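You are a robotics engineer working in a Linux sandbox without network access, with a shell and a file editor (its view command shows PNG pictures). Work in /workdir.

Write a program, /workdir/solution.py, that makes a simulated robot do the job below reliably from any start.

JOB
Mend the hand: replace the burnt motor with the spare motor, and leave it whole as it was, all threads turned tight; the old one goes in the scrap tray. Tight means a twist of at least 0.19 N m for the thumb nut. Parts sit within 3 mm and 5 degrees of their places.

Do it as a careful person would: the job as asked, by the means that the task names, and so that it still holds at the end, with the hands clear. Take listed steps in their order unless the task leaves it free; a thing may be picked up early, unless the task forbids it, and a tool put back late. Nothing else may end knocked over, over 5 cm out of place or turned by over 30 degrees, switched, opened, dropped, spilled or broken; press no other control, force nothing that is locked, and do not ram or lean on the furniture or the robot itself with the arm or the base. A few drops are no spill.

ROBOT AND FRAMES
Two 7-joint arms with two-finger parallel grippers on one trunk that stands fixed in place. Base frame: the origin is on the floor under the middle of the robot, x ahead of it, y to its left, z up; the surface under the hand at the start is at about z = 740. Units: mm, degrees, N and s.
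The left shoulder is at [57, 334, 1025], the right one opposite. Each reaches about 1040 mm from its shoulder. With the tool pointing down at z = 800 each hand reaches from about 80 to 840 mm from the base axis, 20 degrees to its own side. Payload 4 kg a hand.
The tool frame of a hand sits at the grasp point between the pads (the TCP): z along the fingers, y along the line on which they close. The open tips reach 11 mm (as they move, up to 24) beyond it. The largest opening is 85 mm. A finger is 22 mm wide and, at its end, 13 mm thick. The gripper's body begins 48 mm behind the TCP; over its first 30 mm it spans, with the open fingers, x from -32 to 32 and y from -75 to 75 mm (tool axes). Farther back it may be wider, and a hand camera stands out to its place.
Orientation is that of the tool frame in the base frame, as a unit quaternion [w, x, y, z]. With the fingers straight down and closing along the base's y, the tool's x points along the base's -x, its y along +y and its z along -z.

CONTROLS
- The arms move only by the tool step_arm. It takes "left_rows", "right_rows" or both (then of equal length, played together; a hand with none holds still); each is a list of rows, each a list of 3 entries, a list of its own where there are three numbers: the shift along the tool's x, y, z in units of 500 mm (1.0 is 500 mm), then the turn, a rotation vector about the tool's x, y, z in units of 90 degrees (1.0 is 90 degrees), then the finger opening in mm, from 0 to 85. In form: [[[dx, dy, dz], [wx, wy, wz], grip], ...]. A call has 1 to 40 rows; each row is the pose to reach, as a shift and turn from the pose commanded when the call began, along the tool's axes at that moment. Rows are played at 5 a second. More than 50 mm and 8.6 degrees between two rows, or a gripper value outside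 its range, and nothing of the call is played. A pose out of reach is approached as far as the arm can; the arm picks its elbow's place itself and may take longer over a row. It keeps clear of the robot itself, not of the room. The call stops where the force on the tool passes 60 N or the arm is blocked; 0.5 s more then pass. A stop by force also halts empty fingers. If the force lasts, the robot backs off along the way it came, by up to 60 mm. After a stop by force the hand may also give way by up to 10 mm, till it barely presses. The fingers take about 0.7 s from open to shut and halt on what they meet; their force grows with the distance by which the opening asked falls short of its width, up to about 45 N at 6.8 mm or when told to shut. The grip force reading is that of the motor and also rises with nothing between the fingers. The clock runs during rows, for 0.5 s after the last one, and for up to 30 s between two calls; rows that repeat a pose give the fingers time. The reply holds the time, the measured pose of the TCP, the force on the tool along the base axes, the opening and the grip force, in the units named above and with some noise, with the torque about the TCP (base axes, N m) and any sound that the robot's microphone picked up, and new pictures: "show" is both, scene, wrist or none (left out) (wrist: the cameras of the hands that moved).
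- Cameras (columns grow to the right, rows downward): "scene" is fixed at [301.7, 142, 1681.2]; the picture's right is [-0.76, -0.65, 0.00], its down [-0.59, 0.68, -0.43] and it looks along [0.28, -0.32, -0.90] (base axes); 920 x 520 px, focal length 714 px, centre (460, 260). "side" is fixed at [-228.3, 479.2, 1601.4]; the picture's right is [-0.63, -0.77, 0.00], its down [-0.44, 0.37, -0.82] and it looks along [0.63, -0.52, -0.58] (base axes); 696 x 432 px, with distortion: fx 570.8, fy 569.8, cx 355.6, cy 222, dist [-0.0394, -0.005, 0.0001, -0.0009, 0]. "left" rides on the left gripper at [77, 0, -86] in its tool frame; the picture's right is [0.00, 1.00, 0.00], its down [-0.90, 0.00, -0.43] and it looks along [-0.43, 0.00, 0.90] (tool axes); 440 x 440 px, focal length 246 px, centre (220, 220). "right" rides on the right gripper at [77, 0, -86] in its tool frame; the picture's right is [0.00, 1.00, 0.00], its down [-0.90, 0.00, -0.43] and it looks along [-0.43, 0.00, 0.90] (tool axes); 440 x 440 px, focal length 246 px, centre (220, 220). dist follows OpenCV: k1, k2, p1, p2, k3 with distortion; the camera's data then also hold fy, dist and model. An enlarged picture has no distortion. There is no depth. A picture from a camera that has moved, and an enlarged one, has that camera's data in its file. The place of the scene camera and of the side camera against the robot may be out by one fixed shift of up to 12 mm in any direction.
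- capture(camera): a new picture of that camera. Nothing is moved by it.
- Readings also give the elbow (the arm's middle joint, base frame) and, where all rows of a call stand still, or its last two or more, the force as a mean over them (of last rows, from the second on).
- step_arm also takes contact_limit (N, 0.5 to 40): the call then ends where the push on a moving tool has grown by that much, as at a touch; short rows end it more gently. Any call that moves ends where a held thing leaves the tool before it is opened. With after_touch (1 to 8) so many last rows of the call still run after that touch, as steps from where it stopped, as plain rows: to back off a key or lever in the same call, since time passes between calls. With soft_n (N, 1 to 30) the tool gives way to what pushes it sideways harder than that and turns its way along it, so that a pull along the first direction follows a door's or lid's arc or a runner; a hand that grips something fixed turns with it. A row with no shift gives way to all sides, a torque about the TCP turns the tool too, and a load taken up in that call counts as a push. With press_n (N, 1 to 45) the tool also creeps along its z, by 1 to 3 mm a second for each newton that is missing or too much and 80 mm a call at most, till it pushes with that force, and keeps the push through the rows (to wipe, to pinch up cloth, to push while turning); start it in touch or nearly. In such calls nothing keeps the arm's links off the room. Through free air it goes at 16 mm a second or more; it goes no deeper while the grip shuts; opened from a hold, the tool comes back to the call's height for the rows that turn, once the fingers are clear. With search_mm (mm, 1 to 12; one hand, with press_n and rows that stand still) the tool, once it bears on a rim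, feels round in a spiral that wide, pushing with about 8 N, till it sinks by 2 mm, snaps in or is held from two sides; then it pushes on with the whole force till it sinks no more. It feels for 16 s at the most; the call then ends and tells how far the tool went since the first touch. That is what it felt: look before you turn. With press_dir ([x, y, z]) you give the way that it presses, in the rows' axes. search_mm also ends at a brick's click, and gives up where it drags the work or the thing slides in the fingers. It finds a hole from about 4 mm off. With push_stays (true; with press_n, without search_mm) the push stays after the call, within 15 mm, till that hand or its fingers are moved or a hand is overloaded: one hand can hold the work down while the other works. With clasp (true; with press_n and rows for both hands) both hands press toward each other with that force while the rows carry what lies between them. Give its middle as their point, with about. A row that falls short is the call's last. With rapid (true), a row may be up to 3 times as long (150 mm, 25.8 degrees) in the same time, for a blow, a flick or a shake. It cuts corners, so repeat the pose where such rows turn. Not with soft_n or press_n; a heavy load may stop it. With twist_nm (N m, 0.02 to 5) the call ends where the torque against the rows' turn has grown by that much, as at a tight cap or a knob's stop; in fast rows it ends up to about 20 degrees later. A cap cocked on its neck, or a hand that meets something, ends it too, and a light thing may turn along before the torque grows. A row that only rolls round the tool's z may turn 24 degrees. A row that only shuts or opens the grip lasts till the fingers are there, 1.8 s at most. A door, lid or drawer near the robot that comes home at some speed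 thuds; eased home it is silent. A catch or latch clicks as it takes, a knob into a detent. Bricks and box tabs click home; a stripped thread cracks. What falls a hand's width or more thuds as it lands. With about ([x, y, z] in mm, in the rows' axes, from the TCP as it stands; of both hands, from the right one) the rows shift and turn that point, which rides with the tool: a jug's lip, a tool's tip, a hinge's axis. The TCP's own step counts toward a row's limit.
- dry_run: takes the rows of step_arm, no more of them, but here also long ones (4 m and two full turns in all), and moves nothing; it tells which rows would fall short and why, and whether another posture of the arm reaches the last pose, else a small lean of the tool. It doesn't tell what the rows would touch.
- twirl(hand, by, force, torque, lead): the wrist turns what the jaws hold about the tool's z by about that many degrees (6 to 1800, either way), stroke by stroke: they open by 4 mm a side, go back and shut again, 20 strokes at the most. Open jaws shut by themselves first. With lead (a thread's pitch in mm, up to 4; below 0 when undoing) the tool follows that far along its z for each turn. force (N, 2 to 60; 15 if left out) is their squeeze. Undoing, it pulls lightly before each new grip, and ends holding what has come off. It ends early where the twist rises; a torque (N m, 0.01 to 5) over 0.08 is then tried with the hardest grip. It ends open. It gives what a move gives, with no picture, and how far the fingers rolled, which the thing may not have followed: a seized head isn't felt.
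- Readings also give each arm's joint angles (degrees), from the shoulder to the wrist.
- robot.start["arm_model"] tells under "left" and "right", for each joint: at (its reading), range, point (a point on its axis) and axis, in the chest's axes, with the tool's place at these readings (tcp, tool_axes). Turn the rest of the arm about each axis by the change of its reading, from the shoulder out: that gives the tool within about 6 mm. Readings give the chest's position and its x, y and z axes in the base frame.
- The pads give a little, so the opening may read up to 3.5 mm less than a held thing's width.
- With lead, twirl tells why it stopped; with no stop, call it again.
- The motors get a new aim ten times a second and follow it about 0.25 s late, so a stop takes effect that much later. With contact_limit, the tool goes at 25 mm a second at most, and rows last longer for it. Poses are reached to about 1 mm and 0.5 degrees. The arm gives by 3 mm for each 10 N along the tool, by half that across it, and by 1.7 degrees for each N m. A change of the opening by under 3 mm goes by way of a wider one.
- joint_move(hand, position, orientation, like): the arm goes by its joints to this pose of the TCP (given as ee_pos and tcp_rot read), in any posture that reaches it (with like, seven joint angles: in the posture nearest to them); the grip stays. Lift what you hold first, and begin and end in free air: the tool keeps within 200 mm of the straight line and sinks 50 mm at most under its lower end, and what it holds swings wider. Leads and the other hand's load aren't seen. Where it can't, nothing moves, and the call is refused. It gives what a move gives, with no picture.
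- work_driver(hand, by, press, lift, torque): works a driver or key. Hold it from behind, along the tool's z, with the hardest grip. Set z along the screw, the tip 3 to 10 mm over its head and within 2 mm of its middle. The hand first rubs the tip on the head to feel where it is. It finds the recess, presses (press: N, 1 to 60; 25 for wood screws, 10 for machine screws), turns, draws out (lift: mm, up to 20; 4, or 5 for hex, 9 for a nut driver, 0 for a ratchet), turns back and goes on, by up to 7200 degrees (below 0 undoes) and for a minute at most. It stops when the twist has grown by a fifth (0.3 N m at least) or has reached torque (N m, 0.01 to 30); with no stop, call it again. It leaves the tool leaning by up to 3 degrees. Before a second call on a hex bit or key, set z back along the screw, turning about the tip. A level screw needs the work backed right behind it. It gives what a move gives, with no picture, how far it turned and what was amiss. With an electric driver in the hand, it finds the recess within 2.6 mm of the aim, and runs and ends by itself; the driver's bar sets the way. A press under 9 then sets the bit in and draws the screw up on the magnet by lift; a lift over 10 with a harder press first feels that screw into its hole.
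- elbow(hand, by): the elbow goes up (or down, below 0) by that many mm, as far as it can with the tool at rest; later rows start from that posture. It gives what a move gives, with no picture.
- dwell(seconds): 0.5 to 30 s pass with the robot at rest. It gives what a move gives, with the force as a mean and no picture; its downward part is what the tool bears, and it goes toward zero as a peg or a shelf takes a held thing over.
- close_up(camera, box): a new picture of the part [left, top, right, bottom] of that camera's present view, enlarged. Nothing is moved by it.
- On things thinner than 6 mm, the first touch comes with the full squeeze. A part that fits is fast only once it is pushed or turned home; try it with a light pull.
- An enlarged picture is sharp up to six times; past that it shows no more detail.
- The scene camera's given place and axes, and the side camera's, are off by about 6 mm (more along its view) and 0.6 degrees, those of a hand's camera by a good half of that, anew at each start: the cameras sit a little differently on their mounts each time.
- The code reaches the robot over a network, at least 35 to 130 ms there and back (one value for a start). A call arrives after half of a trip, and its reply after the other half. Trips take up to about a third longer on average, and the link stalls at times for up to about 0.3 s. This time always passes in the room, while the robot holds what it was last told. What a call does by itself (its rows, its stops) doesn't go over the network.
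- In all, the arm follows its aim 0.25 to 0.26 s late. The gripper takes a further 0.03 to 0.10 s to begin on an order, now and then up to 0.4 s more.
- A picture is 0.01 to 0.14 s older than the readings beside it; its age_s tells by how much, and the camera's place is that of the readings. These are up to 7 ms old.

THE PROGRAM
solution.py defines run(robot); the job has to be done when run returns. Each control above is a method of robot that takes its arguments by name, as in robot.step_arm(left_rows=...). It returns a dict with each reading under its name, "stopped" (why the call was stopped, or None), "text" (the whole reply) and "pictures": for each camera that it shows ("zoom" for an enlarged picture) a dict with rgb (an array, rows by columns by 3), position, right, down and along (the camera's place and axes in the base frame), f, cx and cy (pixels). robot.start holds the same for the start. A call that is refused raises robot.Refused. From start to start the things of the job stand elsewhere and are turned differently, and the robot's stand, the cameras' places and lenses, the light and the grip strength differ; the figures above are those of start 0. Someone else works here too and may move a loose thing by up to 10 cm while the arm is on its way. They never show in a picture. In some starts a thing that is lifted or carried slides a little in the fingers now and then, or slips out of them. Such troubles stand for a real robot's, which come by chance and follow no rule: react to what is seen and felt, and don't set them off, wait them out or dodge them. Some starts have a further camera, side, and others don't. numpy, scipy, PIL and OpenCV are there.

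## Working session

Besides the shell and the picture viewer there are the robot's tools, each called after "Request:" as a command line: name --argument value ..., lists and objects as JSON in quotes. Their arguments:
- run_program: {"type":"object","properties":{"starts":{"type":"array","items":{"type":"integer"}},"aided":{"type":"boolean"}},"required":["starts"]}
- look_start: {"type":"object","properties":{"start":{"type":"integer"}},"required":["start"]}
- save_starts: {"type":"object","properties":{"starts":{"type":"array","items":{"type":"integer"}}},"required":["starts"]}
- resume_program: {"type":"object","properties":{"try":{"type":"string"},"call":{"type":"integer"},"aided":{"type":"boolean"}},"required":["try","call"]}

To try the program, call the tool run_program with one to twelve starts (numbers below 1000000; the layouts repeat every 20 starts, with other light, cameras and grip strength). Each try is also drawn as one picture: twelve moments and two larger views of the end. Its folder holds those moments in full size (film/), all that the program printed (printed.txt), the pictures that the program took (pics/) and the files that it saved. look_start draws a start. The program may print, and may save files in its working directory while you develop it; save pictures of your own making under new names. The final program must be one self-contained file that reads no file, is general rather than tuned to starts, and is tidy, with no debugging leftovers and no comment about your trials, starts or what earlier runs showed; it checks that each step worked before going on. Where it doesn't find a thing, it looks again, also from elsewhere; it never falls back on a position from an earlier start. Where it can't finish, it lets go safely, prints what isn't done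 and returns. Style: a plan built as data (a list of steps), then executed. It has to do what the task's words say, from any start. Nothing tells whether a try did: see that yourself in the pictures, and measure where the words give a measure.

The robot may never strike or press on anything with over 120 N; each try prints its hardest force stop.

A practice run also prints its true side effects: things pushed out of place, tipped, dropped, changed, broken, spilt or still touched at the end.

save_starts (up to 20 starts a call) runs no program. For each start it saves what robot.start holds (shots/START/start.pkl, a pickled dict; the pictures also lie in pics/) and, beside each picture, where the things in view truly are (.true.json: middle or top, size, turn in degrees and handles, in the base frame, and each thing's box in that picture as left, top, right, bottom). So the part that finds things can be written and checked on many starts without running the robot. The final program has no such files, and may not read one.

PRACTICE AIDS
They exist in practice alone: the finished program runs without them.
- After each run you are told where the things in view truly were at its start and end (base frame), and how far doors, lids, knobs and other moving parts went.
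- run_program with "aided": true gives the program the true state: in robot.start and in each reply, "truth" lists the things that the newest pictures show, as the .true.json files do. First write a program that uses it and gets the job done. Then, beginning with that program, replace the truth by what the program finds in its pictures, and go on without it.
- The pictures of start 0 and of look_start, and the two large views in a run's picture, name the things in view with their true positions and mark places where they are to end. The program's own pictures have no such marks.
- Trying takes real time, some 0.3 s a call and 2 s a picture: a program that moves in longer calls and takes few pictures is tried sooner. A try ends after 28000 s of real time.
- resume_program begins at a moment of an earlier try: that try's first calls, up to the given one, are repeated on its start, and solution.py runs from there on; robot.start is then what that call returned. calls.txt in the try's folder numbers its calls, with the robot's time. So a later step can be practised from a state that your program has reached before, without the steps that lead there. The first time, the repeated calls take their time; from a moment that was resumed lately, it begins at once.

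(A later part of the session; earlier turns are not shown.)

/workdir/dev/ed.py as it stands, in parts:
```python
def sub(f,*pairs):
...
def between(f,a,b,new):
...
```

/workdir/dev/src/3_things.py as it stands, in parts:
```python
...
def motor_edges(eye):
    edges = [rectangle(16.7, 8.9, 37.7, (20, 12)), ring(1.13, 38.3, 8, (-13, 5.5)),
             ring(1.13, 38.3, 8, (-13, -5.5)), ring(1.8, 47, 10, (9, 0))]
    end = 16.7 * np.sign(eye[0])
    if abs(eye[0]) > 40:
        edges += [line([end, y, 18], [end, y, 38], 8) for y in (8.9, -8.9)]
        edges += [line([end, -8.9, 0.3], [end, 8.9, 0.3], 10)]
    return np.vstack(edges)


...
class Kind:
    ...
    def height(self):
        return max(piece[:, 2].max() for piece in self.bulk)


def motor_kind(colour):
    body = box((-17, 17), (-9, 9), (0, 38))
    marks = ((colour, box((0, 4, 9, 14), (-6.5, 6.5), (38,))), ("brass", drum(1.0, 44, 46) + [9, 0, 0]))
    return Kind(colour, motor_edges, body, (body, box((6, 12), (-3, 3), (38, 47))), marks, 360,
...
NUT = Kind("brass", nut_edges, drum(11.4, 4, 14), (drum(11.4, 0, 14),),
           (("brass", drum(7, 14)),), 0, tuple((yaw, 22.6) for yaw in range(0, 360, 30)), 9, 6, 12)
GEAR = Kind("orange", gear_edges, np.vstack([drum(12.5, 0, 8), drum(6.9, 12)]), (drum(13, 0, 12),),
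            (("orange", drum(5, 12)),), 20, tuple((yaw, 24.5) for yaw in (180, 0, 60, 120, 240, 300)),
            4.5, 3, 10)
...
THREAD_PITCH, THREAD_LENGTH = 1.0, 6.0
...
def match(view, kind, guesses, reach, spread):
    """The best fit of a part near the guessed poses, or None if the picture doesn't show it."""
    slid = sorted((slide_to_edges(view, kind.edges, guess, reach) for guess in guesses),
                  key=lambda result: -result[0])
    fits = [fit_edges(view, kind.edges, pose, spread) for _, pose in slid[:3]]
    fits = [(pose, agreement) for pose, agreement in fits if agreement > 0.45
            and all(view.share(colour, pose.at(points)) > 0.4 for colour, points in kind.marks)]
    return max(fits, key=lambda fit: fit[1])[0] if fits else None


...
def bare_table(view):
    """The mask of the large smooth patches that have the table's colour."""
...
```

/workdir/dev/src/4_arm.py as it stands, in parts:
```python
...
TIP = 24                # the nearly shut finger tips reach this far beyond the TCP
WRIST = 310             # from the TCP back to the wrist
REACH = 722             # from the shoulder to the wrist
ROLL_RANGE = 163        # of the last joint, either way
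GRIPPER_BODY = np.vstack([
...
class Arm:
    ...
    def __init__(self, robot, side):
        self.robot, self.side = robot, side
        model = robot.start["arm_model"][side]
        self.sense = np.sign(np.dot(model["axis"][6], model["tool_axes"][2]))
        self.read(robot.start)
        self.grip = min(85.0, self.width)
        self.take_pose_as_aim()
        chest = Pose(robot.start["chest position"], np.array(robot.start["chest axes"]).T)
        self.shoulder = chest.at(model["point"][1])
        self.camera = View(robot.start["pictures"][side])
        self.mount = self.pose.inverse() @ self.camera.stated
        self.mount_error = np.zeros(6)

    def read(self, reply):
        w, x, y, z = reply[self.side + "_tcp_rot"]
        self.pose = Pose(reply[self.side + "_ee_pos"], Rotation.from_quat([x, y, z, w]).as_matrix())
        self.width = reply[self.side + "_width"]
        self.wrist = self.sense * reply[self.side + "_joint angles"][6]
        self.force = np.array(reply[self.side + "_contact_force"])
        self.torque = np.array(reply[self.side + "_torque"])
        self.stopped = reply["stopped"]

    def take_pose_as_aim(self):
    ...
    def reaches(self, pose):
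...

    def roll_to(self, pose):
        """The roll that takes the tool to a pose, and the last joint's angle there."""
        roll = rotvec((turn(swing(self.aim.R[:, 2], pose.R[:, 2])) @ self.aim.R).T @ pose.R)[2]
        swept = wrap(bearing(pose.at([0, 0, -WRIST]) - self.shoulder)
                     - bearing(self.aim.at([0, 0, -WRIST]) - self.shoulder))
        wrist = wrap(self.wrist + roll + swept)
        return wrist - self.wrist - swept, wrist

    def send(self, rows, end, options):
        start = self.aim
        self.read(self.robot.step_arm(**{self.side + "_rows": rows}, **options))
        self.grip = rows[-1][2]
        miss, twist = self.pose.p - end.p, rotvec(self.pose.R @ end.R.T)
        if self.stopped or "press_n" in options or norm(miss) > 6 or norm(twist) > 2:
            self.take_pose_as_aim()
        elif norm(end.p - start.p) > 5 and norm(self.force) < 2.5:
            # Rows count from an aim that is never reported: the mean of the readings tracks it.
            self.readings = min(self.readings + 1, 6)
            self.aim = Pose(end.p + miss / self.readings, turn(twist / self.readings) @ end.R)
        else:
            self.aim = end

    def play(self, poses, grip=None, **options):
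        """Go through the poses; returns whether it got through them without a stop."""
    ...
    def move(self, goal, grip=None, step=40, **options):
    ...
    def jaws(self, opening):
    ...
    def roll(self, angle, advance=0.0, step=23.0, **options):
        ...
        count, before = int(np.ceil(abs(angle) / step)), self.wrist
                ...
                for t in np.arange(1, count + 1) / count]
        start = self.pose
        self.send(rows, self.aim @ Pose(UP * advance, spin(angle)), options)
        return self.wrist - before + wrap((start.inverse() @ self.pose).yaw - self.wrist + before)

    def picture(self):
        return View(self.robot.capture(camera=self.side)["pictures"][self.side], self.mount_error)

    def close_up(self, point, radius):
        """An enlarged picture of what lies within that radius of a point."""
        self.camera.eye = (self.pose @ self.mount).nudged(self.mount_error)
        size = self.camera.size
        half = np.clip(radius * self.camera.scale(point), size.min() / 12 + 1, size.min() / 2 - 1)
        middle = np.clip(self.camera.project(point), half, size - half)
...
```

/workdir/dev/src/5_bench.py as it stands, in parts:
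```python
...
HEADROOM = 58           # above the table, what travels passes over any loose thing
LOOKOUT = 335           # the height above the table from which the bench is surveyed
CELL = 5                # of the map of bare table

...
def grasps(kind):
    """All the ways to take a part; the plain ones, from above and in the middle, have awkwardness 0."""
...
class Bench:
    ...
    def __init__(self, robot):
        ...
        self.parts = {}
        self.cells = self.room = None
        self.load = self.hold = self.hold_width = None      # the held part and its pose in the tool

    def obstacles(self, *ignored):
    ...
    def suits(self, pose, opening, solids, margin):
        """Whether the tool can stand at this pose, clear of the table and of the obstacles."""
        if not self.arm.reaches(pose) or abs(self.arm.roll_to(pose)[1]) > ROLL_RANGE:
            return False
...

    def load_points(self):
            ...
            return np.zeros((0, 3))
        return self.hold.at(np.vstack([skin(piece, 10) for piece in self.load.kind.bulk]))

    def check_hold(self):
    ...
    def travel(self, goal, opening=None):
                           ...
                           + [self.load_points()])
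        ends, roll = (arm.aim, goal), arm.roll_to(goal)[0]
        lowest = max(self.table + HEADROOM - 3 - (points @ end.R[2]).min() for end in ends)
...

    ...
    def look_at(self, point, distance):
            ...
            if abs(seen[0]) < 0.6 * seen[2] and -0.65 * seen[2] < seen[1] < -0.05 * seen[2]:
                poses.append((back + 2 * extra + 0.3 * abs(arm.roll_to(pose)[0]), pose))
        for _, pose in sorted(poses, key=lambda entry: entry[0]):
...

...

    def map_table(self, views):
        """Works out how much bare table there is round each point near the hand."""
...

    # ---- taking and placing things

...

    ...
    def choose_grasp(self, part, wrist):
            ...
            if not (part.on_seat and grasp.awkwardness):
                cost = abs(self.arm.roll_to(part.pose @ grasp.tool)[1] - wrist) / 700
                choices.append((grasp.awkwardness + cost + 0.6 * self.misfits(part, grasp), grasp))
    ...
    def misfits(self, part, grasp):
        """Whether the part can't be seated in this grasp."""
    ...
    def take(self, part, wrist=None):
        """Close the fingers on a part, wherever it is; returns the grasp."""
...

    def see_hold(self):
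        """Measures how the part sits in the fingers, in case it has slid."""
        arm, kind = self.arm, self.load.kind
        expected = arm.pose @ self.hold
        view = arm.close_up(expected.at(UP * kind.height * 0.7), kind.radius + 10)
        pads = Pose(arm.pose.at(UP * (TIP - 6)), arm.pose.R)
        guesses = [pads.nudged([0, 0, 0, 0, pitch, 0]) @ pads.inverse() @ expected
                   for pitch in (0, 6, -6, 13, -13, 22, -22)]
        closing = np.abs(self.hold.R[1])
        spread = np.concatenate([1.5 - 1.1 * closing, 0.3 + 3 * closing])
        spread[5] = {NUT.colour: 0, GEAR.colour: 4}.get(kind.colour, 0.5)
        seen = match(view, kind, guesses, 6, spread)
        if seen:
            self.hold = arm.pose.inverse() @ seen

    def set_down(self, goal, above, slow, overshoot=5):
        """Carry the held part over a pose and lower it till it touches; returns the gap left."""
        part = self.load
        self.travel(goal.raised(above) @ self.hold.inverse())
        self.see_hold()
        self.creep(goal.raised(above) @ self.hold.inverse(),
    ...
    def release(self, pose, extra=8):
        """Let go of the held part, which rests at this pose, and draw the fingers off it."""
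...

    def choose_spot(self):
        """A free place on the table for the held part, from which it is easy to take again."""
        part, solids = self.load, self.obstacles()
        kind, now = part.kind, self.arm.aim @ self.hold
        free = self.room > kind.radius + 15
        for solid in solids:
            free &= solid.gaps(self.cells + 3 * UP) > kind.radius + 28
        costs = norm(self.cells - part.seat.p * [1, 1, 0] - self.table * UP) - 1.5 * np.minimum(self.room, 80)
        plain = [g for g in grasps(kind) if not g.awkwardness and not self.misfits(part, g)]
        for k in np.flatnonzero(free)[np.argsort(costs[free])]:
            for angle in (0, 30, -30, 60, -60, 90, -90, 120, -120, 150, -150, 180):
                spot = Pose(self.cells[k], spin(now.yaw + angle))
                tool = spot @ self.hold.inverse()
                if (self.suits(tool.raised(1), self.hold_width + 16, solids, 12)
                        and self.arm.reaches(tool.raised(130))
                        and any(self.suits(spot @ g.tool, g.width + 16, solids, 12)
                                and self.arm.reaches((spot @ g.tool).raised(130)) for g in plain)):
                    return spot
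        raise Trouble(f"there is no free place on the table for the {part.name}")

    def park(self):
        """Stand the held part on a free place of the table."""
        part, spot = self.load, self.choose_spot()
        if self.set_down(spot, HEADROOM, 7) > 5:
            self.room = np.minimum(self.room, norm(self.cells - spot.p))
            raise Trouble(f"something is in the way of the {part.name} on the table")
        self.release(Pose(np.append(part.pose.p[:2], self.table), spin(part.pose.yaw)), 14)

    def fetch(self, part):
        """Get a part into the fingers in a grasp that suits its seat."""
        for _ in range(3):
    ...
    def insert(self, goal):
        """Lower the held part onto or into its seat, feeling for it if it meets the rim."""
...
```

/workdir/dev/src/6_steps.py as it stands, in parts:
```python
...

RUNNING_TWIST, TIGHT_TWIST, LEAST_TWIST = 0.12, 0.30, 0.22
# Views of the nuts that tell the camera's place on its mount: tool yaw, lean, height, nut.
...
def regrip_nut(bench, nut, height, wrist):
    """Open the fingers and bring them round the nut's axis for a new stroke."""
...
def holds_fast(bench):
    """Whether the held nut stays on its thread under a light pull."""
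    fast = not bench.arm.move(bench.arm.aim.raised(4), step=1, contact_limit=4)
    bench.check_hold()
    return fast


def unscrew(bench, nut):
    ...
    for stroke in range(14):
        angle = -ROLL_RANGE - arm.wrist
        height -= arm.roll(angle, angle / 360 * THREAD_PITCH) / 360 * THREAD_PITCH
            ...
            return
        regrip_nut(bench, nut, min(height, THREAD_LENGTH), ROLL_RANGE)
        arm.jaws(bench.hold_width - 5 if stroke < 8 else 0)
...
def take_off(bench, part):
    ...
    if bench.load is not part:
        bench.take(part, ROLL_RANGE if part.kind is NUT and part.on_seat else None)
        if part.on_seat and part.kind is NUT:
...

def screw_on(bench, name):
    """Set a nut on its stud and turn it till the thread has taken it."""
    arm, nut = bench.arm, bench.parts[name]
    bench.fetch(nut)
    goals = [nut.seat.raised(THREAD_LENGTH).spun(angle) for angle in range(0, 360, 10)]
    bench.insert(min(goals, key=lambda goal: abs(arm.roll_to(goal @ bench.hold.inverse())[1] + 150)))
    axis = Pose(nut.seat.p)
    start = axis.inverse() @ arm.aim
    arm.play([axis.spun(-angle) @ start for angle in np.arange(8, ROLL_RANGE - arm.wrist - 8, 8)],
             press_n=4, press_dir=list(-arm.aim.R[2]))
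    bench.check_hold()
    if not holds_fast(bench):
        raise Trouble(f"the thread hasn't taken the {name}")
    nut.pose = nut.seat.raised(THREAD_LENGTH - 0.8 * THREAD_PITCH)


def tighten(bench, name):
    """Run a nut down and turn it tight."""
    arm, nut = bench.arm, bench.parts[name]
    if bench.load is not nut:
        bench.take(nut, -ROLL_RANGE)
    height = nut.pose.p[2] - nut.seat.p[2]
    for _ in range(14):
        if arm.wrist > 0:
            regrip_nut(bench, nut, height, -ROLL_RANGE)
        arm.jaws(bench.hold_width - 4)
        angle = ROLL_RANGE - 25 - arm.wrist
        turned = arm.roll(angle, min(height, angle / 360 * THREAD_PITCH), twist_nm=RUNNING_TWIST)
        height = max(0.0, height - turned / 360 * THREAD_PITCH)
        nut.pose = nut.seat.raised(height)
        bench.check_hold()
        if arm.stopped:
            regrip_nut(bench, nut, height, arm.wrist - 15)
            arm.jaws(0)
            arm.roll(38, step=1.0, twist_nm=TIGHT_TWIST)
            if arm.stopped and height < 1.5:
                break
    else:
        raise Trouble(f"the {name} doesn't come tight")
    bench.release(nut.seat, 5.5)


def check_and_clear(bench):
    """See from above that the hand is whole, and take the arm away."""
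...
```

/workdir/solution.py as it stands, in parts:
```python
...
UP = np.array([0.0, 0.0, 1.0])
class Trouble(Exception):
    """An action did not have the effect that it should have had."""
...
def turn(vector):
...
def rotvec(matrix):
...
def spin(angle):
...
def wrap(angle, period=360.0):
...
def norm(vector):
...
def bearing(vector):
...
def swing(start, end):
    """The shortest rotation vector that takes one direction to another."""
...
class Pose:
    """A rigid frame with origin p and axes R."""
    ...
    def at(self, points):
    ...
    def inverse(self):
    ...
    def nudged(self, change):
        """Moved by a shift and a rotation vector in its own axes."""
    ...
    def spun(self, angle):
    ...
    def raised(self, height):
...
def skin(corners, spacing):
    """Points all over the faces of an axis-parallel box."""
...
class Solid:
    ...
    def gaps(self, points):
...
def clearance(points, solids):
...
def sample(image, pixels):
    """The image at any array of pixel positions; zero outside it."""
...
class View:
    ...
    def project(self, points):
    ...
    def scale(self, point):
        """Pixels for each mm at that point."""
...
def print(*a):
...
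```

```bash
cd /workdir; sed -n '/===== 3/,/===== 4/p' runs/010_start14/log.txt | cut -c1-200; cat dev/ed.py; cat dev/fits.py
```

```text
===== 3 take off the first nut after call 34
35 38.6 set_aside/take_off/take/travel 1 [402.4, 261.2, 887.5] y29.8 l0.1 q 110.5 F [-0.4, 0.1, 0.3] T -0.02 w 85.0 0.2 
36 41.0 set_aside/take_off/take/travel 8 [489.6, 105.1, 888.2] y-29.8 l0.2 q 147.3 F [0.3, 0.0, 0.3] T 0.03 w 28.3 0.0 
37 42.0 set_aside/take_off/take/travel 2 [489.2, 105.2, 877.9] y-29.8 l0.2 q 146.7 F [0.3, -0.4, -0.2] T -0.02 w 28.3 0.1 
38 set_aside/take_off/take/see/close_up close_up
   match brass guess ([489.9, 105.7, 830.5], -89.9, 0.0) -> ([490.2, 105.9, 830.6], -89.9, 0.0) 0.93
39 44.1 set_aside/take_off/take/creep 7 [490.0, 104.7, 857.1] y-29.8 l0.2 q 145.5 F [-0.5, -0.4, -0.4] T 0.0 w 28.3 0.1 
40 45.1 set_aside/take_off/take/jaws 1 [490.4, 105.7, 857.4] y-29.7 l0.3 q 145.4 F [1.2, 2.2, 0.2] T 0.02 w 23.3 39.1 
41 49.9 set_aside/take_off/unscrew/roll 14 [490.3, 105.5, 858.3] y-81.2 l0.2 q -79.8 F [-0.3, 1.8, 1.6] T 0.03 w 23.3 39.0 
42 51.3 set_aside/take_off/unscrew/regrip_nut/move 1 [490.1, 105.5, 857.1] y-81.2 l0.0 q -79.6 F [-0.2, 0.1, 0.3] T -0.01 w 29.0 0.0 
43 55.0 set_aside/take_off/unscrew/regrip_nut/roll 11 [490.4, 105.7, 858.1] y36.0 l0.3 q 73.3 F [-0.9, -0.4, 1.0] T 0.0 w 29.0 0.1 
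44 56.0 set_aside/take_off/unscrew/jaws 1 [490.0, 105.9, 857.6] y36.1 l0.2 q 73.3 F [0.7, -0.3, -0.3] T -0.02 w 22.4 18.7 
45 59.6 set_aside/take_off/unscrew/roll 11 [489.9, 105.7, 858.2] y-87.5 l0.3 q -75.7 F [-0.6, 0.4, 0.1] T 0.04 w 22.4 19.3 
46 60.6 set_aside/take_off/unscrew/regrip_nut/move 1 [490.2, 105.5, 858.6] y-87.6 l0.3 q -75.8 F [0.4, -0.3, -0.5] T -0.02 w 28.9 0.0 
47 64.3 set_aside/take_off/unscrew/regrip_nut/roll 11 [490.2, 106.2, 859.3] y33.4 l0.3 q 77.4 F [0.4, -0.1, 0.5] T -0.01 w 28.9 0.1 
48 65.3 set_aside/take_off/unscrew/jaws 1 [489.2, 105.6, 858.8] y33.4 l0.3 q 77.3 F [-1.3, -0.4, 0.7] T -0.01 w 23.4 23.0 
49 69.0 set_aside/take_off/unscrew/roll 11 [489.8, 106.5, 859.8] y-85.9 l0.3 q -78.5 F [-0.9, 3.6, -1.2] T -0.01 w 23.4 21.7 
50 70.0 set_aside/take_off/unscrew/regrip_nut/move 1 [489.5, 105.6, 859.9] y-86.3 l0.3 q -78.3 F [0.7, -0.3, 0.8] T -0.03 w 29.2 0.1 
51 73.7 set_aside/take_off/unscrew/regrip_nut/roll 11 [489.9, 105.3, 859.1] y32.2 l0.2 q 77.8 F [0.9, -0.7, -0.7] T 0.02 w 29.2 0.0 
52 74.8 set_aside/take_off/unscrew/jaws 1 [489.5, 105.6, 858.7] y32.3 l0.1 q 77.7 F [-0.6, 0.3, 0.1] T 0.02 w 23.3 22.6 
53 78.6 set_aside/take_off/unscrew/roll 11 [489.8, 106.5, 858.8] y-86.4 l0.3 q -76.4 F [1.8, 4.1, -0.8] T -0.01 w 23.3 21.5 
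54 79.5 set_aside/take_off/unscrew/regrip_nut/move 1 [490.0, 105.8, 859.9] y-86.8 l0.2 q -76.2 F [0.2, 0.1, -0.2] T -0.01 w 29.0 0.0 
55 83.2 set_aside/take_off/unscrew/regrip_nut/roll 11 [490.2, 106.0, 860.6] y33.9 l0.3 q 75.0 F [0.9, 0.4, -0.2] T 0.01 w 29.0 0.0 
56 84.2 set_aside/take_off/unscrew/jaws 1 [489.9, 106.0, 859.5] y33.8 l0.2 q 75.1 F [0.3, 0.4, 0.6] T -0.04 w 22.3 18.5 
57 87.8 set_aside/take_off/unscrew/roll 11 [490.1, 106.1, 860.4] y-88.1 l0.2 q -77.5 F [-0.7, 2.6, -0.5] T -0.02 w 22.3 18.7 
58 88.8 set_aside/take_off/unscrew/regrip_nut/move 1 [490.4, 105.7, 860.8] y-87.9 l0.2 q -77.7 F [0.2, 0.3, 0.0] T 0.0 w 29.0 0.0 
59 92.5 set_aside/take_off/unscrew/regrip_nut/roll 11 [490.3, 106.0, 861.0] y31.1 l0.3 q 79.2 F [0.1, 0.9, 0.2] T 0.01 w 29.0 0.1 
60 93.5 set_aside/take_off/unscrew/jaws 1 [490.2, 106.0, 860.5] y31.2 l0.2 q 79.2 F [0.7, -0.7, -0.5] T -0.01 w 23.1 22.0 
61 97.3 set_aside/take_off/unscrew/roll 11 [490.2, 105.9, 861.2] y-86.4 l0.1 q -78.9 F [0.3, 1.7, 0.4] T -0.01 w 23.1 22.0 
62 98.5 set_aside/take_off/unscrew/holds_fast/move 4 [490.2, 105.9, 861.2] y-86.4 l0.1 q -79.0 F [-0.2, 1.0, -0.5] T -0.02 w 23.1 22.2 stopped in row 3 : TOUCH; the commanded pose now lies on the row'
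63 99.7 set_aside/take_off/unscrew/regrip_nut/move 1 [489.2, 105.2, 862.0] y-86.5 l0.1 q -79.1 F [-0.5, -0.2, -0.3] T 0.0 w 29.3 0.1 
64 103.5 set_aside/take_off/unscrew/regrip_nut/roll 11 [490.0, 105.3, 862.3] y31.5 l0.1 q 78.9 F [0.4, 0.2, 0.4] T 0.0 w 29.3 0.1 
65 104.5 set_aside/take_off/unscrew/jaws 1 [489.1, 105.4, 861.6] y31.6 l0.0 q 78.8 F [-0.1, 0.2, -0.5] T -0.02 w 23.0 22.1 
66 108.2 set_aside/take_off/unscrew/roll 11 [490.0, 106.7, 862.4] y-86.4 l0.2 q -77.1 F [0.1, 4.0, -1.6] T 0.01 w 23.0 22.5 
67 109.4 set_aside/take_off/unscrew/holds_fast/move 4 [490.0, 106.7, 862.4] y-86.4 l0.3 q -77.2 F [-0.6, 1.4, 0.2] T -0.01 w 23.0 22.4 stopped in row 3 : TOUCH; the commanded pose now lies on the row'
68 110.7 set_aside/take_off/unscrew/regrip_nut/move 1 [489.4, 105.5, 862.4] y-86.5 l0.2 q -76.9 F [0.4, 0.3, -0.4] T -0.02 w 28.4 0.1 
69 114.5 set_aside/take_off/unscrew/regrip_nut/roll 11 [490.0, 104.6, 861.7] y33.5 l0.5 q 74.5 F [0.0, 0.2, -0.4] T -0.01 w 28.4 0.1 
70 115.5 set_aside/take_off/unscrew/jaws 1 [489.1, 105.3, 861.4] y33.6 l0.1 q 74.1 F [-1.4, 1.3, 0.6] T 0.03 w 22.5 18.4 
71 119.1 set_aside/take_off/unscrew/roll 11 [489.9, 107.0, 862.0] y-88.9 l0.4 q -74.2 F [-0.4, 6.2, 0.2] T 0.0 w 22.5 18.6 
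72 120.3 set_aside/take_off/unscrew/holds_fast/move 4 [489.9, 107.0, 862.0] y-88.9 l0.3 q -74.3 F [-2.0, 4.2, -0.7] T 0.01 w 22.5 18.2 stopped in row 3 : TOUCH; the commanded pose now lies on the row'
73 121.6 set_aside/take_off/unscrew/regrip_nut/move 1 [490.3, 103.2, 862.8] y-89.4 l0.4 q -74.1 F [0.0, 0.2, -0.2] T -0.03 w 28.2 0.0 
74 125.4 set_aside/take_off/unscrew/regrip_nut/roll 11 [489.8, 103.7, 862.7] y33.1 l0.7 q 77.3 F [0.8, -0.2, -0.7] T -0.01 w 28.2 0.1 
75 126.7 set_aside/take_off/unscrew/jaws 1 [488.8, 105.2, 862.8] y33.4 l0.4 q 77.0 F [-2.0, 2.7, 0.4] T -0.02 w 23.2 23.0 
76 130.5 set_aside/take_off/unscrew/roll 11 [490.4, 105.4, 864.5] y-86.4 l0.2 q -78.7 F [-2.8, 6.8, 0.4] T 0.03 w 22.5 20.6 
77 131.8 set_aside/take_off/unscrew/holds_fast/move 4 [490.1, 105.0, 867.0] y-86.4 l0.3 q -78.7 F [-0.8, 4.0, -2.5] T -0.01 w 22.5 19.9 
78 132.6 set_aside/take_off/unscrew/jaws 1 [490.1, 105.0, 868.0] y-86.1 l0.5 q -79.1 F [-0.3, 2.4, -1.0] T -0.01 w 22.5 37.9 
79 134.2 set_aside/take_off/lift/move 5 [489.6, 103.8, 884.5] y-86.7 l0.6 q -79.6 F [0.2, -0.1, -0.4] T -0.03 w 22.5 37.3 
80 136.2 set_aside/park/set_down/travel 5 [619.7, 227.6, 838.6] y-86.7 l0.2 q -68.6 F [0.0, 0.8, -0.4] T 0.0 w 22.5 37.7 
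81 137.2 set_aside/park/set_down/travel 2 [619.3, 230.5, 823.7] y-86.7 l0.1 q -67.7 F [-0.2, -0.4, -0.5] T -0.02 w 22.5 38.4 
82 set_aside/park/set_down/see_hold/close_up close_up
   match brass guess ([619.3, 230.5, 796.7], -86.7, 0.1) -> ([619.4, 230.0, 797.2], -86.7, 0.2) 0.86
   hold [0.0, 0.0, 27.0] -> [-0.5, 0.1, 26.5] turn [0.0, -0.1, 0.0]
83 141.9 set_aside/park/set_down/creep 20 [619.6, 231.4, 766.1] y-86.7 l0.3 q -65.2 F [1.0, 0.3, 0.7] T 0.0 w 22.5 37.6 stopped in row 19 : TOUCH; the commanded pose now lies on the row's line, as far
84 142.9 set_aside/park/release/jaws 1 [620.1, 231.4, 766.0] y-86.7 l0.1 q -65.3 F [0.5, 0.1, 0.2] T -0.03 w 37.4 0.1 
85 145.9 set_aside/park/release/move 12 [621.1, 231.6, 822.3] y-86.7 l0.3 q -67.8 F [0.1, -0.8, 0.1] T -0.03 w 37.5 0.0 
86 set_aside/see/close_up close_up
   match brass guess ([619.7, 230.8, 739.5], -86.7, 0.0) -> ([619.7, 231.6, 739.7], -86.7, 0.0) 0.86
>>> done: take off the first nut
===== 4 take off the second nut after call 86
def sub(f,*pairs):
    f='/workdir/dev/src/'+f; s=open(f).read()
    for a,b in zip(pairs[::2],pairs[1::2]):
        assert s.count(a)==1,(s.count(a),a)
        s=s.replace(a,b)
    open(f,'w').write(s)
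def between(f,a,b,new):
    f='/workdir/dev/src/'+f; s=open(f).read()
    assert s.count(a)==1,(s.count(a),a)
    i=s.index(a); j=s.index(b,i+len(a)) if b else len(s)
    open(f,'w').write(s[:i]+new+s[j:])
import sys,pickle,glob,json
exec(open('/workdir/dev/prog.py').read()); from v import *
src=open('/workdir/dev/tail.py').read(); exec(src[src.index('KINDS ='):src.index('LOG =')]); exec(src[src.index('def dec('):src.index('def state(')])
def getview(run,n,eye=None):
    ns=[int(l.split()[0]) for l in open(f'/workdir/runs/{run}/log.txt') if l.strip().endswith(('close_up','capture'))]
    fs=sorted((x for x in glob.glob(f'/workdir/runs/{run}/pics/*.json') if 'true' not in x),key=lambda x:int(x.split('/')[-1].split('_')[0]))
    f=fs[ns.index(n)-len(ns)]
    d=json.load(open(f)); d['rgb']=np.array(Image.open(f[:-5]+'.png').convert('RGB')); v=View(d)
    if eye: v.eye=eye
    return v
def fits(run): return [(n,dec(k),dec(g),reach,sp,dec(r),dec(e)) for n,k,g,reach,sp,r,e in pickle.load(open(f'/workdir/runs/{run}/dev.pkl','rb'))['fits']]
def show(v,kind,pose,col=(0,255,0),im=None):
    im=v.rgb.astype(np.uint8) if im is None else im
    if pose:
        for u in v.outline(kind.edges,pose)[1]: cv2.circle(im,tuple(int(x*16) for x in u),18,col,-1,cv2.LINE_AA,4)
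    return im
if __name__=='__main__':
    ims=[]
    for a in sys.argv[1:]:
        run,ns=a.split(':'); F=fits(run)
        for n in map(int,ns.split(',')):
            f=[x for x in F if x[0]==n]
            if not f: im=getview(run,n).rgb.astype(np.uint8)
            else:
                n,k,g,reach,sp,r,e=f[-1]; v=getview(run,n,e); im=show(v,k,r or g[0],(0,255,0) if r else (255,0,0))
            cv2.putText(im,f'{run[9:]}:{n}',(4,16),0,.55,(255,255,0),1); ims.append(im)
    grid(ims,min(len(ims),4 if len(ims)<9 else 6),'/tmp/a.png',440 if len(ims)<9 else 320)
```

```bash
cd /workdir/dev; grep -h -B2 "   hold" ../runs/010_start{0,5,14}/log.txt | grep -v "^--" | cut -c1-150 | awk '{printf "%s%s", $0, (NR%3==0?"\n":" ")}' | sed 's/ close_up//; s/guess.*) -> (.*) / /' | cut -c1-200; python3 fits.py 010_start0:194; sed -n '/^18[0-9] /,/^200 /p' ../runs/010_start0/log.txt | cut -c1-190 | tail -24
```

```text
82 set_aside/park/set_down/see_hold/close_up    match brass  0.92    hold [0.0, 0.0, 27.0] -> [0.9, 0.4, 26.5] turn [0.0, -0.0, 0.0]
136 set_aside/park/set_down/see_hold/close_up    match brass  0.94    hold [0.0, 0.0, 27.0] -> [1.3, 0.1, 27.1] turn [-0.0, -0.1, -0.0]
150 set_aside/park/set_down/see_hold/close_up    match black  0.63    hold [-0.8, -0.0, 31.4] -> [-0.8, 0.3, 32.0] turn [-0.1, -0.1, -0.2]
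165 set_aside/park/set_down/see_hold/close_up    match orange  0.93    hold [-0.1, 0.0, 25.5] -> [-0.7, -0.4, 25.6] turn [-0.1, -0.1, -0.4]
181 scrap/set_down/see_hold/close_up    match brown  0.66    hold [-0.8, -0.0, 47.4] -> [-2.4, 0.0, 49.1] turn [0.0, 0.4, -0.2]
194 fit/fetch/park/set_down/see_hold/close_up    match blue  0.64    hold [-6.2, 0.0, 45.9] -> [-8.9, -0.3, 45.7] turn [0.1, -3.8, -0.1]
206 fit/insert/set_down/see_hold/close_up    match blue  0.72    hold [0.3, -0.0, 47.6] -> [-2.4, -0.3, 50.1] turn [-0.0, -0.6, -0.2]
222 fit/insert/set_down/see_hold/close_up    match orange  0.94    hold [0.2, 0.0, 26.0] -> [-0.6, -0.2, 26.4] turn [0.1, -0.0, -1.2]
237 fit/insert/set_down/see_hold/close_up    match black  0.62    hold [-0.5, 0.0, 31.1] -> [-0.1, -0.4, 31.6] turn [0.2, -0.6, -0.1]
252 screw_on/insert/set_down/see_hold/close_up    match brass  0.95    hold [0.5, 0.0, 27.5] -> [1.4, 0.3, 27.0] turn [0.8, 0.6, -0.0]
77 set_aside/park/set_down/see_hold/close_up    match brass  0.9    hold [0.0, 0.0, 27.0] -> [-0.4, 0.0, 27.4] turn [-0.0, -1.3, -0.0]
125 set_aside/park/set_down/see_hold/close_up    match brass  0.9    hold [0.0, 0.0, 27.0] -> [-0.1, 0.2, 26.4] turn [0.0, -0.8, 0.0]
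139 set_aside/park/set_down/see_hold/close_up    match black  0.57    hold [0.5, -0.0, 30.2] -> [1.0, 0.3, 30.1] turn [0.0, 0.4, 0.1]
154 set_aside/park/set_down/see_hold/close_up    match orange  0.93    hold [0.5, -0.0, 25.3] -> [-0.0, -0.0, 25.5] turn [0.0, -0.0, -0.4]
170 scrap/set_down/see_hold/close_up    match brown  0.7    hold [0.3, 0.0, 47.3] -> [3.4, -0.3, 48.5] turn [-0.0, 6.7, -0.0]
185 fit/fetch/park/set_down/see_hold/close_up    match blue  0.7    hold [-4.7, 0.0, 47.5] -> [-6.2, -0.1, 49.5] turn [-0.1, 0.3, 0.1]
197 fit/insert/set_down/see_hold/close_up    match blue  0.61    hold [-0.3, -0.0, 46.6] -> [-2.9, -0.1, 48.4] turn [-0.1, -0.9, -0.2]
213 fit/insert/set_down/see_hold/close_up    match orange  0.95    hold [-0.9, -0.0, 25.5] -> [-0.6, 0.1, 25.5] turn [-0.1, 0.1, -0.5]
228 fit/insert/set_down/see_hold/close_up    match black  0.64    hold [0.6, 0.0, 30.9] -> [0.5, 0.3, 31.0] turn [0.2, -0.1, 0.1]
243 screw_on/insert/set_down/see_hold/close_up    match brass  0.97    hold [-1.0, 0.0, 26.9] -> [-0.9, 0.0, 26.7] turn [0.4, -0.0, -0.0]
296 screw_on/insert/set_down/see_hold/close_up    match brass  0.88    hold [-0.0, 0.0, 27.9] -> [0.1, 0.2, 27.3] turn [0.0, 0.2, 0.0]
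82 set_aside/park/set_down/see_hold/close_up    match brass  0.86    hold [0.0, 0.0, 27.0] -> [-0.5, 0.1, 26.5] turn [0.0, -0.1, 0.0]
135 set_aside/park/set_down/see_hold/close_up    match brass  0.99    hold [0.0, 0.0, 27.0] -> [-0.1, 0.3, 26.7] turn [0.0, -0.3, 0.0]
149 set_aside/park/set_down/see_hold/close_up    match black  0.64    hold [-0.2, 0.0, 30.0] -> [0.2, 0.3, 30.3] turn [0.0, 0.4, -0.1]
164 set_aside/park/set_down/see_hold/close_up    match orange  0.93    hold [-0.1, -0.0, 25.8] -> [-0.0, 0.4, 26.0] turn [0.0, 0.6, -0.1]
180 scrap/set_down/see_hold/close_up    match brown  0.75    hold [0.5, 0.0, 47.1] -> [-0.9, 0.3, 48.8] turn [0.1, -0.1, -0.2]
194 fit/insert/set_down/see_hold/close_up    match blue  0.75    hold [0.2, -0.0, 46.7] -> [-1.5, -0.1, 48.3] turn [-0.0, -0.4, 0.1]
210 fit/insert/set_down/see_hold/close_up    match orange  0.93    hold [-0.8, -0.0, 26.1] -> [-0.3, -0.1, 26.2] turn [0.0, 0.3, -0.8]
225 fit/insert/set_down/see_hold/close_up    match black  0.6    hold [-0.6, 0.0, 29.9] -> [-0.5, -0.1, 30.0] turn [0.1, 0.3, -0.1]
239 screw_on/insert/set_down/see_hold/close_up    match brass  0.93    hold [-0.1, -0.0, 27.4] -> [-0.1, -0.2, 27.3] turn [0.2, -0.2, -0.0]
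296 screw_on/insert/set_down/see_hold/close_up    match brass  0.96    hold [-0.2, -0.0, 26.8] -> [-0.8, 0.0, 26.0] turn [0.0, 0.2, -0.0]
183 372.2 scrap/release/jaws 1 [549.3, -242.3, 792.9] y99.7 l12.0 q 41.5 F [-0.3, 0.0, 0.4] T -0.03 w 31.6 0.1 
184 374.3 scrap/release/move 7 [548.1, -235.0, 823.2] y99.7 l12.0 q 41.5 F [0.3, -0.5, 0.1] T 0.0 w 31.6 0.1 
185 375.9 scrap/look_at/travel 4 [510.6, -158.7, 884.5] y89.8 l0.4 q 49.0 F [0.1, 0.4, 0.8] T -0.01 w 31.6 0.1 
186 scrap/close_up close_up
>>> done: put the burnt motor in the scrap tray
===== 8 fit the spare motor after call 186
187 380.0 fit/fetch/take/travel 11 [503.7, -11.1, 820.1] y162.0 l19.6 q 6.4 F [0.4, 0.4, 0.4] T 0.02 w 33.4 0.0 
188 fit/fetch/take/see/close_up close_up
   match blue guess ([526.2, -18.8, 739.4], -18.0, 0.0) -> ([526.7, -18.0, 739.3], -17.8, 0.0) 1.0
189 383.3 fit/fetch/take/creep 11 [517.4, -14.9, 784.3] y162.2 l19.9 q 8.2 F [0.2, 0.7, 0.0] T 0.02 w 33.4 0.1 
190 384.6 fit/fetch/take/jaws 1 [517.4, -15.0, 784.6] y162.2 l19.9 q 8.2 F [0.7, -0.9, 0.5] T -0.04 w 18.0 45.3 
191 387.4 fit/fetch/lift/move 10 [505.1, -12.0, 821.1] y162.2 l19.9 q 5.6 F [-0.6, 0.2, -0.4] T 0.01 w 18.0 44.4 
192 388.4 fit/fetch/park/set_down/travel 1 [505.7, -11.2, 840.6] y162.2 l19.9 q 4.3 F [-0.4, -0.4, -1.2] T 0.02 w 18.0 44.6 
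193 389.6 fit/fetch/park/set_down/travel 3 [440.5, 11.0, 843.6] y162.2 l19.9 q 2.1 F [-0.3, -0.2, 0.5] T -0.02 w 18.0 44.6 
194 fit/fetch/park/set_down/see_hold/close_up close_up
   match blue guess ([449.8, 8.1, 798.3], -17.7, 0.1) -> ([447.5, 9.1, 797.6], -17.6, 3.9) 0.64
   hold [-6.2, 0.0, 45.9] -> [-8.9, -0.3, 45.7] turn [0.1, -3.8, -0.1]
195 394.4 fit/fetch/park/set_down/creep 20 [440.3, 9.5, 784.9] y162.3 l23.8 q 4.7 F [-0.1, 0.2, -0.3] T 0.0 w 18.0 45.2 stopped in row 18 : TOUCH; the commanded pose now lies on the row's li
196 395.4 fit/fetch/park/release/jaws 1 [440.3, 9.5, 784.9] y162.3 l23.8 q 4.7 F [-0.2, -0.1, -0.2] T 0.02 w 31.6 0.2 
197 397.7 fit/fetch/park/release/move 8 [425.9, 14.3, 820.0] y162.4 l23.8 q 2.9 F [0.4, 0.0, -0.3] T -0.01 w 31.6 0.1 
198 399.7 fit/fetch/take/travel 4 [450.0, 7.4, 820.6] y162.1 l0.2 q -4.6 F [-1.1, 0.6, 0.2] T 0.03 w 33.6 0.0 
199 fit/fetch/take/see/close_up close_up
   match blue guess ([450.3, 6.7, 739.3], -17.5, 0.0) -> ([450.7, 6.4, 739.3], -17.5, 0.0) 0.78
200 403.0 fit/fetch/take/creep 11 [450.5, 6.0, 786.9] y162.5 l0.2 q -4.0 F [0.3, -0.6, 0.3] T -0.02 w 33.6 0.0 
```

View /tmp/a.png

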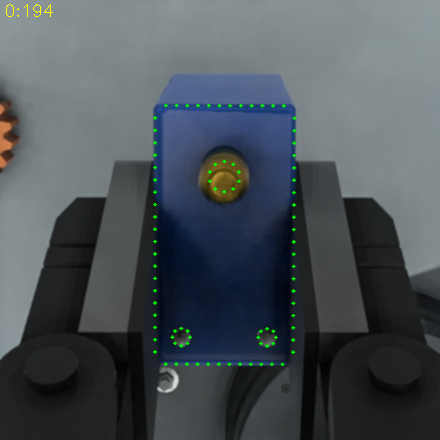

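```bash
cd /workdir/dev; cat > /tmp/e.py <<'P'
from ed import *
sub('3_things.py','if abs(eye[0]) > 40:','if abs(eye[0]) > 28:','agreement > 0.45','agreement > 0.38')
sub('4_arm.py',
'''        self.read(robot.start)
        self.grip = min(85.0, self.width)
        self.take_pose_as_aim()
        chest = Pose(robot.start["chest position"], np.array(robot.start["chest axes"]).T)
        self.shoulder = chest.at(model["point"][1])
''','''        chest = Pose(robot.start["chest position"], np.array(robot.start["chest axes"]).T)
        self.shoulder = chest.at(model["point"][1])
        self.read(robot.start)
        self.grip = min(85.0, self.width)
        self.take_pose_as_aim()
''',
'''        self.wrist = self.sense * reply[self.side + "_joint angles"][6]
''','''        joint = self.sense * reply[self.side + "_joint angles"][6]
        self.wrist = joint + wrap(self.wrist_at(self.pose) - joint)
''')
between('4_arm.py','    def roll_to(self, pose):','    def send(','''    def wrist_at(self, pose):
        """The last joint's angle at a pose, with the elbow straight up."""
        upright = turn(swing(pose.R[:, 2], -UP)) @ pose.R
        return wrap(bearing(pose.at([0, 0, -WRIST]) - self.shoulder) - bearing(upright[:, 0]))

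    def roll_to(self, pose):
        """The roll that takes the tool to a pose without winding the wrist past its range."""
        roll = rotvec((turn(swing(self.aim.R[:, 2], pose.R[:, 2])) @ self.aim.R).T @ pose.R)[2]
        return roll + 360 * round((self.wrist_at(pose) - self.wrist - roll) / 360)

''')
sub('4_arm.py','''        start = self.pose
        self.send(rows, self.aim @ Pose(UP * advance, spin(angle)), options)
        return self.wrist - before + wrap((start.inverse() @ self.pose).yaw - self.wrist + before)
''','''        self.send(rows, self.aim @ Pose(UP * advance, spin(angle)), options)
        return self.wrist - before

    def twist(self, count):
        """The clockwise twist that the tool keeps up on what it holds, as a mean of readings."""
        readings = [self.torque[2]]
        for _ in range(count - 1):
            self.read(self.robot.dwell(seconds=0.5))
            readings.append(self.torque[2])
        return np.mean(readings)
''','ROLL_RANGE = 163        # of the last joint, either way','ROLL_RANGE = 165        # of the wrist, either way')
sub('5_bench.py','abs(self.arm.roll_to(pose)[1]) > ROLL_RANGE','abs(self.arm.wrist_at(pose)) > ROLL_RANGE',
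'arm.roll_to(goal)[0]','arm.roll_to(goal)','arm.roll_to(pose)[0]','arm.roll_to(pose)',
'self.arm.roll_to(part.pose @ grasp.tool)[1]','self.arm.wrist_at(part.pose @ grasp.tool)',
'self.cells = self.room = None','self.room = None            # how much bare table there is round each cell of the map')
between('5_bench.py','    def map_table(','    # ---- taking','''    def cells(self):
        """The points of the table that the map covers."""
        span = np.arange(-MAP_REACH, MAP_REACH + 1, CELL)
        return np.stack(np.meshgrid(span, span, [0]), -1)[:, :, 0] + self.hand.p

    def map_table(self, views):
        bare = np.any([sample(bare_table(view), view.project(self.cells())) for view in views], axis=0)
        padded = np.pad(bare, 1).astype(np.uint8)
        self.room = CELL * cv2.distanceTransform(padded, cv2.DIST_L2, 5)[1:-1, 1:-1]

    def room_at(self, points):
        return sample(self.room, ((points - self.hand.p)[..., :2] + MAP_REACH) / CELL)

''')
sub('5_bench.py','CELL = 5                # of the map of bare table','MAP_REACH, CELL = 400, 5        # of the map of bare table')
between('5_bench.py','    def see_hold(self):','    def set_down(','''    def see_hold(self):
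        """Looks whether the part has slid in the fingers, and if so measures how it sits now."""
        arm, kind = self.arm, self.load.kind
        expected = arm.pose @ self.hold
        view = arm.close_up(expected.at(UP * kind.height * 0.6), kind.radius + 13)
        closing = np.abs(self.hold.R[1])
        spread = np.concatenate([1.5 - 1.1 * closing, 0.3 + 3 * closing])
        spread[5] = {NUT.colour: 0, GEAR.colour: 4}.get(kind.colour, 0.5)
        seen = match(view, kind, [expected], 6, spread)
        points, pixels, _ = view.outline(kind.edges, expected)
        if seen and norm(view.project(seen.at(points)) - pixels).mean() < 1.1 * view.scale(seen.p):
            return
        pads = Pose(arm.pose.at(UP * (TIP - 6)), arm.pose.R)
        guesses = [pads.nudged([0, 0, 0, 0, pitch, 0]) @ pads.inverse() @ expected
                   for pitch in (0, 6, -6, 13, -13, 22, -22)]
        seen = match(view, kind, guesses, 8, spread)
        if seen:
            self.hold = arm.pose.inverse() @ seen

''')
between('5_bench.py','    def choose_spot(self):','    def fetch(','''    def choose_spot(self):
        """A free place on the table for the held part, from which it is easy to take again."""
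        arm, part, solids = self.arm, self.load, self.obstacles()
        kind, yaw = part.kind, (arm.aim @ self.hold).yaw
        cells, outline = self.cells()[::3, ::3].reshape(-1, 3), kind.points() * [1, 1, 0] + 3 * UP
        room = np.min([self.room_at(cells)] + [solid.gaps(cells + 3 * UP) for solid in solids], 0)
        costs = norm((cells - part.seat.p)[:, :2]) - 1.5 * np.minimum(room, kind.radius + 60)
        plain = [g for g in grasps(kind) if not self.misfits(part, g)]
        free = np.flatnonzero(room > outline[:, 1].max() + 10)
        for margin, k in itertools.product((20, 10), free[np.argsort(costs[free])]):
            for angle in sorted(range(-180, 180, 30), key=abs):
                spot = Pose(cells[k], spin(yaw + angle))
                tool, points = spot @ self.hold.inverse(), spot.at(outline)
                if (self.room_at(points).min() > margin and arm.reaches(tool.raised(130))
                        and clearance(points, solids) > margin + 8
                        and self.suits(tool.raised(1), self.hold_width + 16, solids, 12)
                        and any(self.suits(spot @ g.tool, g.width + 16, solids, 12)
                                and arm.reaches((spot @ g.tool).raised(130)) for g in plain)):
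                    return spot
        raise Trouble(f"there is no free place on the table for the {part.name}")

    def park(self):
        """Stand the held part on a free place of the table."""
        part, spot = self.load, self.choose_spot()
        if self.set_down(spot, HEADROOM, 7) > 5:
            self.room = np.minimum(self.room, norm(self.cells() - spot.p)).astype(np.float32)
            raise Trouble(f"something is in the way of the {part.name} on the table")
        self.release(Pose(np.append(part.pose.p[:2], self.table), spin(part.pose.yaw)), 14)

''')
sub('5_bench.py','self.hold.at(np.vstack([skin(piece, 10) for piece in self.load.kind.bulk]))','self.hold.at(self.load.kind.points())')
sub('3_things.py','''        return max(piece[:, 2].max() for piece in self.bulk)
''','''        return max(piece[:, 2].max() for piece in self.bulk)

    def points(self):
        """Points all over the boxes round its pieces."""
        return np.vstack([skin(piece, 10) for piece in self.bulk])
''')
sub('6_steps.py','arm.roll_to(goal)[0]','arm.roll_to(goal)','arm.roll_to(goal @ bench.hold.inverse())[1]','arm.wrist_at(goal @ bench.hold.inverse())',
'RUNNING_TWIST, TIGHT_TWIST, LEAST_TWIST = 0.12, 0.30, 0.22','''STROKE = 155            # the wrist turns a nut from this far on one side to as far on the other
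SEATED_TWIST = 0.12     # at which a nut that is run down meets the guard
TIGHT_TWIST = 0.25      # safely over the 0.19 that counts as tight''',
'''    fast = not bench.arm.move(bench.arm.aim.raised(4), step=1, contact_limit=4)
    bench.check_hold()
    return fast
''','''    arm, before = bench.arm, bench.arm.pose.p[2]
    arm.move(arm.aim.raised(9), step=1.5, contact_limit=6)
    bench.check_hold()
    return arm.pose.p[2] < before + 2.5
''',
'angle = -ROLL_RANGE - arm.wrist','angle = -STROKE - arm.wrist',
'min(height, THREAD_LENGTH), ROLL_RANGE)','min(height, THREAD_LENGTH), STROKE)',
'bench.take(part, ROLL_RANGE if','bench.take(part, STROKE if')
between('6_steps.py','def screw_on(','def check_and_clear(','''def screw_on(bench, name):
    """Set a nut on its stud and turn it till the thread has taken it."""
    arm, nut = bench.arm, bench.parts[name]
    if bench.load is None and nut.on_seat:
        bench.take(nut, -STROKE)
        if holds_fast(bench):
            return
    else:
        bench.fetch(nut)
    goals = [nut.seat.raised(THREAD_LENGTH).spun(angle) for angle in range(0, 360, 10)]
    bench.insert(min(goals, key=lambda goal: abs(arm.wrist_at(goal @ bench.hold.inverse()) + STROKE)))
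    axis, angles = Pose(nut.seat.p), np.arange(8, STROKE - arm.wrist, 8)
    arm.play([axis.spun(-angle) @ axis.inverse() @ arm.aim for angle in angles],
             press_n=4, press_dir=list(-arm.aim.R[2]))
    bench.check_hold()
    if not holds_fast(bench):
        raise Trouble(f"the thread hasn't taken the {name}")
    nut.pose = nut.seat.raised(THREAD_LENGTH - angles[-1] / 360 * THREAD_PITCH)


def tighten(bench, name):
    """Run a nut down in a light grip, then turn it little by little till its twist is measured."""
    arm, nut = bench.arm, bench.parts[name]
    if bench.load is not nut:
        bench.take(nut, -STROKE)
    height = nut.pose.p[2] - nut.seat.p[2]
    for _ in range(12):
        regrip_nut(bench, nut, max(0.0, height), -STROKE)
        arm.jaws(bench.hold_width - 4)
        advance = np.clip(height, 0, 2 * STROKE / 360 * THREAD_PITCH)
        height -= arm.roll(2 * STROKE, advance, twist_nm=SEATED_TWIST) / 360 * THREAD_PITCH
        bench.check_hold()
        if height < (1.5 if arm.stopped else -0.6):
            regrip_nut(bench, nut, max(0.0, height), min(arm.wrist, 60))
            arm.jaws(0)
            for _ in range(25):
                arm.roll(3.5, step=2)
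                if arm.twist(1) > TIGHT_TWIST - 0.06 and (twist := arm.twist(5)) > TIGHT_TWIST:
                    print(f"the {name} holds {twist:.2f} N m")
                    return bench.release(nut.seat, 5.5)
    raise Trouble(f"the {name} doesn't come tight")


''')
P
PYTHONPATH=. python3 /tmp/e.py; grep -n "roll_to" src/*; ./mk.sh; python3 -c "import py_compile;py_compile.compile('/workdir/solution.py')"; cat t4.py | head -40; cat v.py
```

```text
src/4_arm.py:68:    def roll_to(self, pose):
src/5_bench.py:91:        ends, roll = (arm.aim, goal), arm.roll_to(goal)
src/5_bench.py:131:                poses.append((back + 2 * extra + 0.3 * abs(arm.roll_to(pose)), pose))
src/6_steps.py:44:    arm.play(route(arm.aim, goal, 40, arm.roll_to(goal)))
from prog import *; from v import *; import json,time
for s in range(20):
    st=pickle.load(open(f'/workdir/shots/{s}/start.pkl','rb'))
    T={t['name']:t for f in ('scene','left','right') for t in json.load(open(f'/workdir/shots/{s}/pics/000_{f}.true.json'))['things']}
    out=[]
    for c in ('scene','left','right'):
        p=nut_pair(View(st['pictures'][c]),740)
        out.append(None if p is None else (p.mean(0)[:2]-T['gear guard']['centre'][:2]).round().tolist())
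    print(s,out)
ims=[]
for s in SS:
    d=data(s); v=View([p for t,p in d['pics'] if t=='over'][0]); t=time.time()
    c,n=find_card(v,740); lf=d['truth']['leaflet']; L=Pose([*lf['centre'][:2],740],spin(lf['yaw']))
    print(s,nut_pair(v,740).mean(0).round()-d['truth']['gear guard']['centre'],L.local(c.p).round(),round(wrap(c.yaw-L.yaw),1),n,round(time.time()-t,2))
    im=v.rgb.astype(np.uint8); im[bare_table(v)>0,1]=200; im[v.mask('cream')>0,2]=0
    cv2.polylines(im,[v.project(c.at(CARD_FACE[[0,1,3,2]])).astype(np.int32)],True,(255,0,0)); ims.append(im)
grid(ims,4,'/tmp/a.png')
import pickle,numpy as np,cv2
from PIL import Image
def grid(ims,cols,out,S=None):
    if S: ims=[cv2.resize(i,(S,int(S*i.shape[0]/i.shape[1])),interpolation=cv2.INTER_AREA) for i in ims]
    ims=[np.dstack([i]*3) if i.ndim==2 else i for i in ims]
    h=max(i.shape[0] for i in ims); w=max(i.shape[1] for i in ims)
    W=np.zeros((h*((len(ims)+cols-1)//cols),w*cols,3),np.uint8)
    for k,i in enumerate(ims): W[(k//cols)*h:(k//cols)*h+i.shape[0],(k%cols)*w:(k%cols)*w+i.shape[1]]=i
    Image.fromarray(W).save(out)
def data(s): return pickle.load(open(f'/workdir/runs/009_start{s}/data.pkl','rb'))
SS=[1,2,5,10,12,14,17,18]
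```

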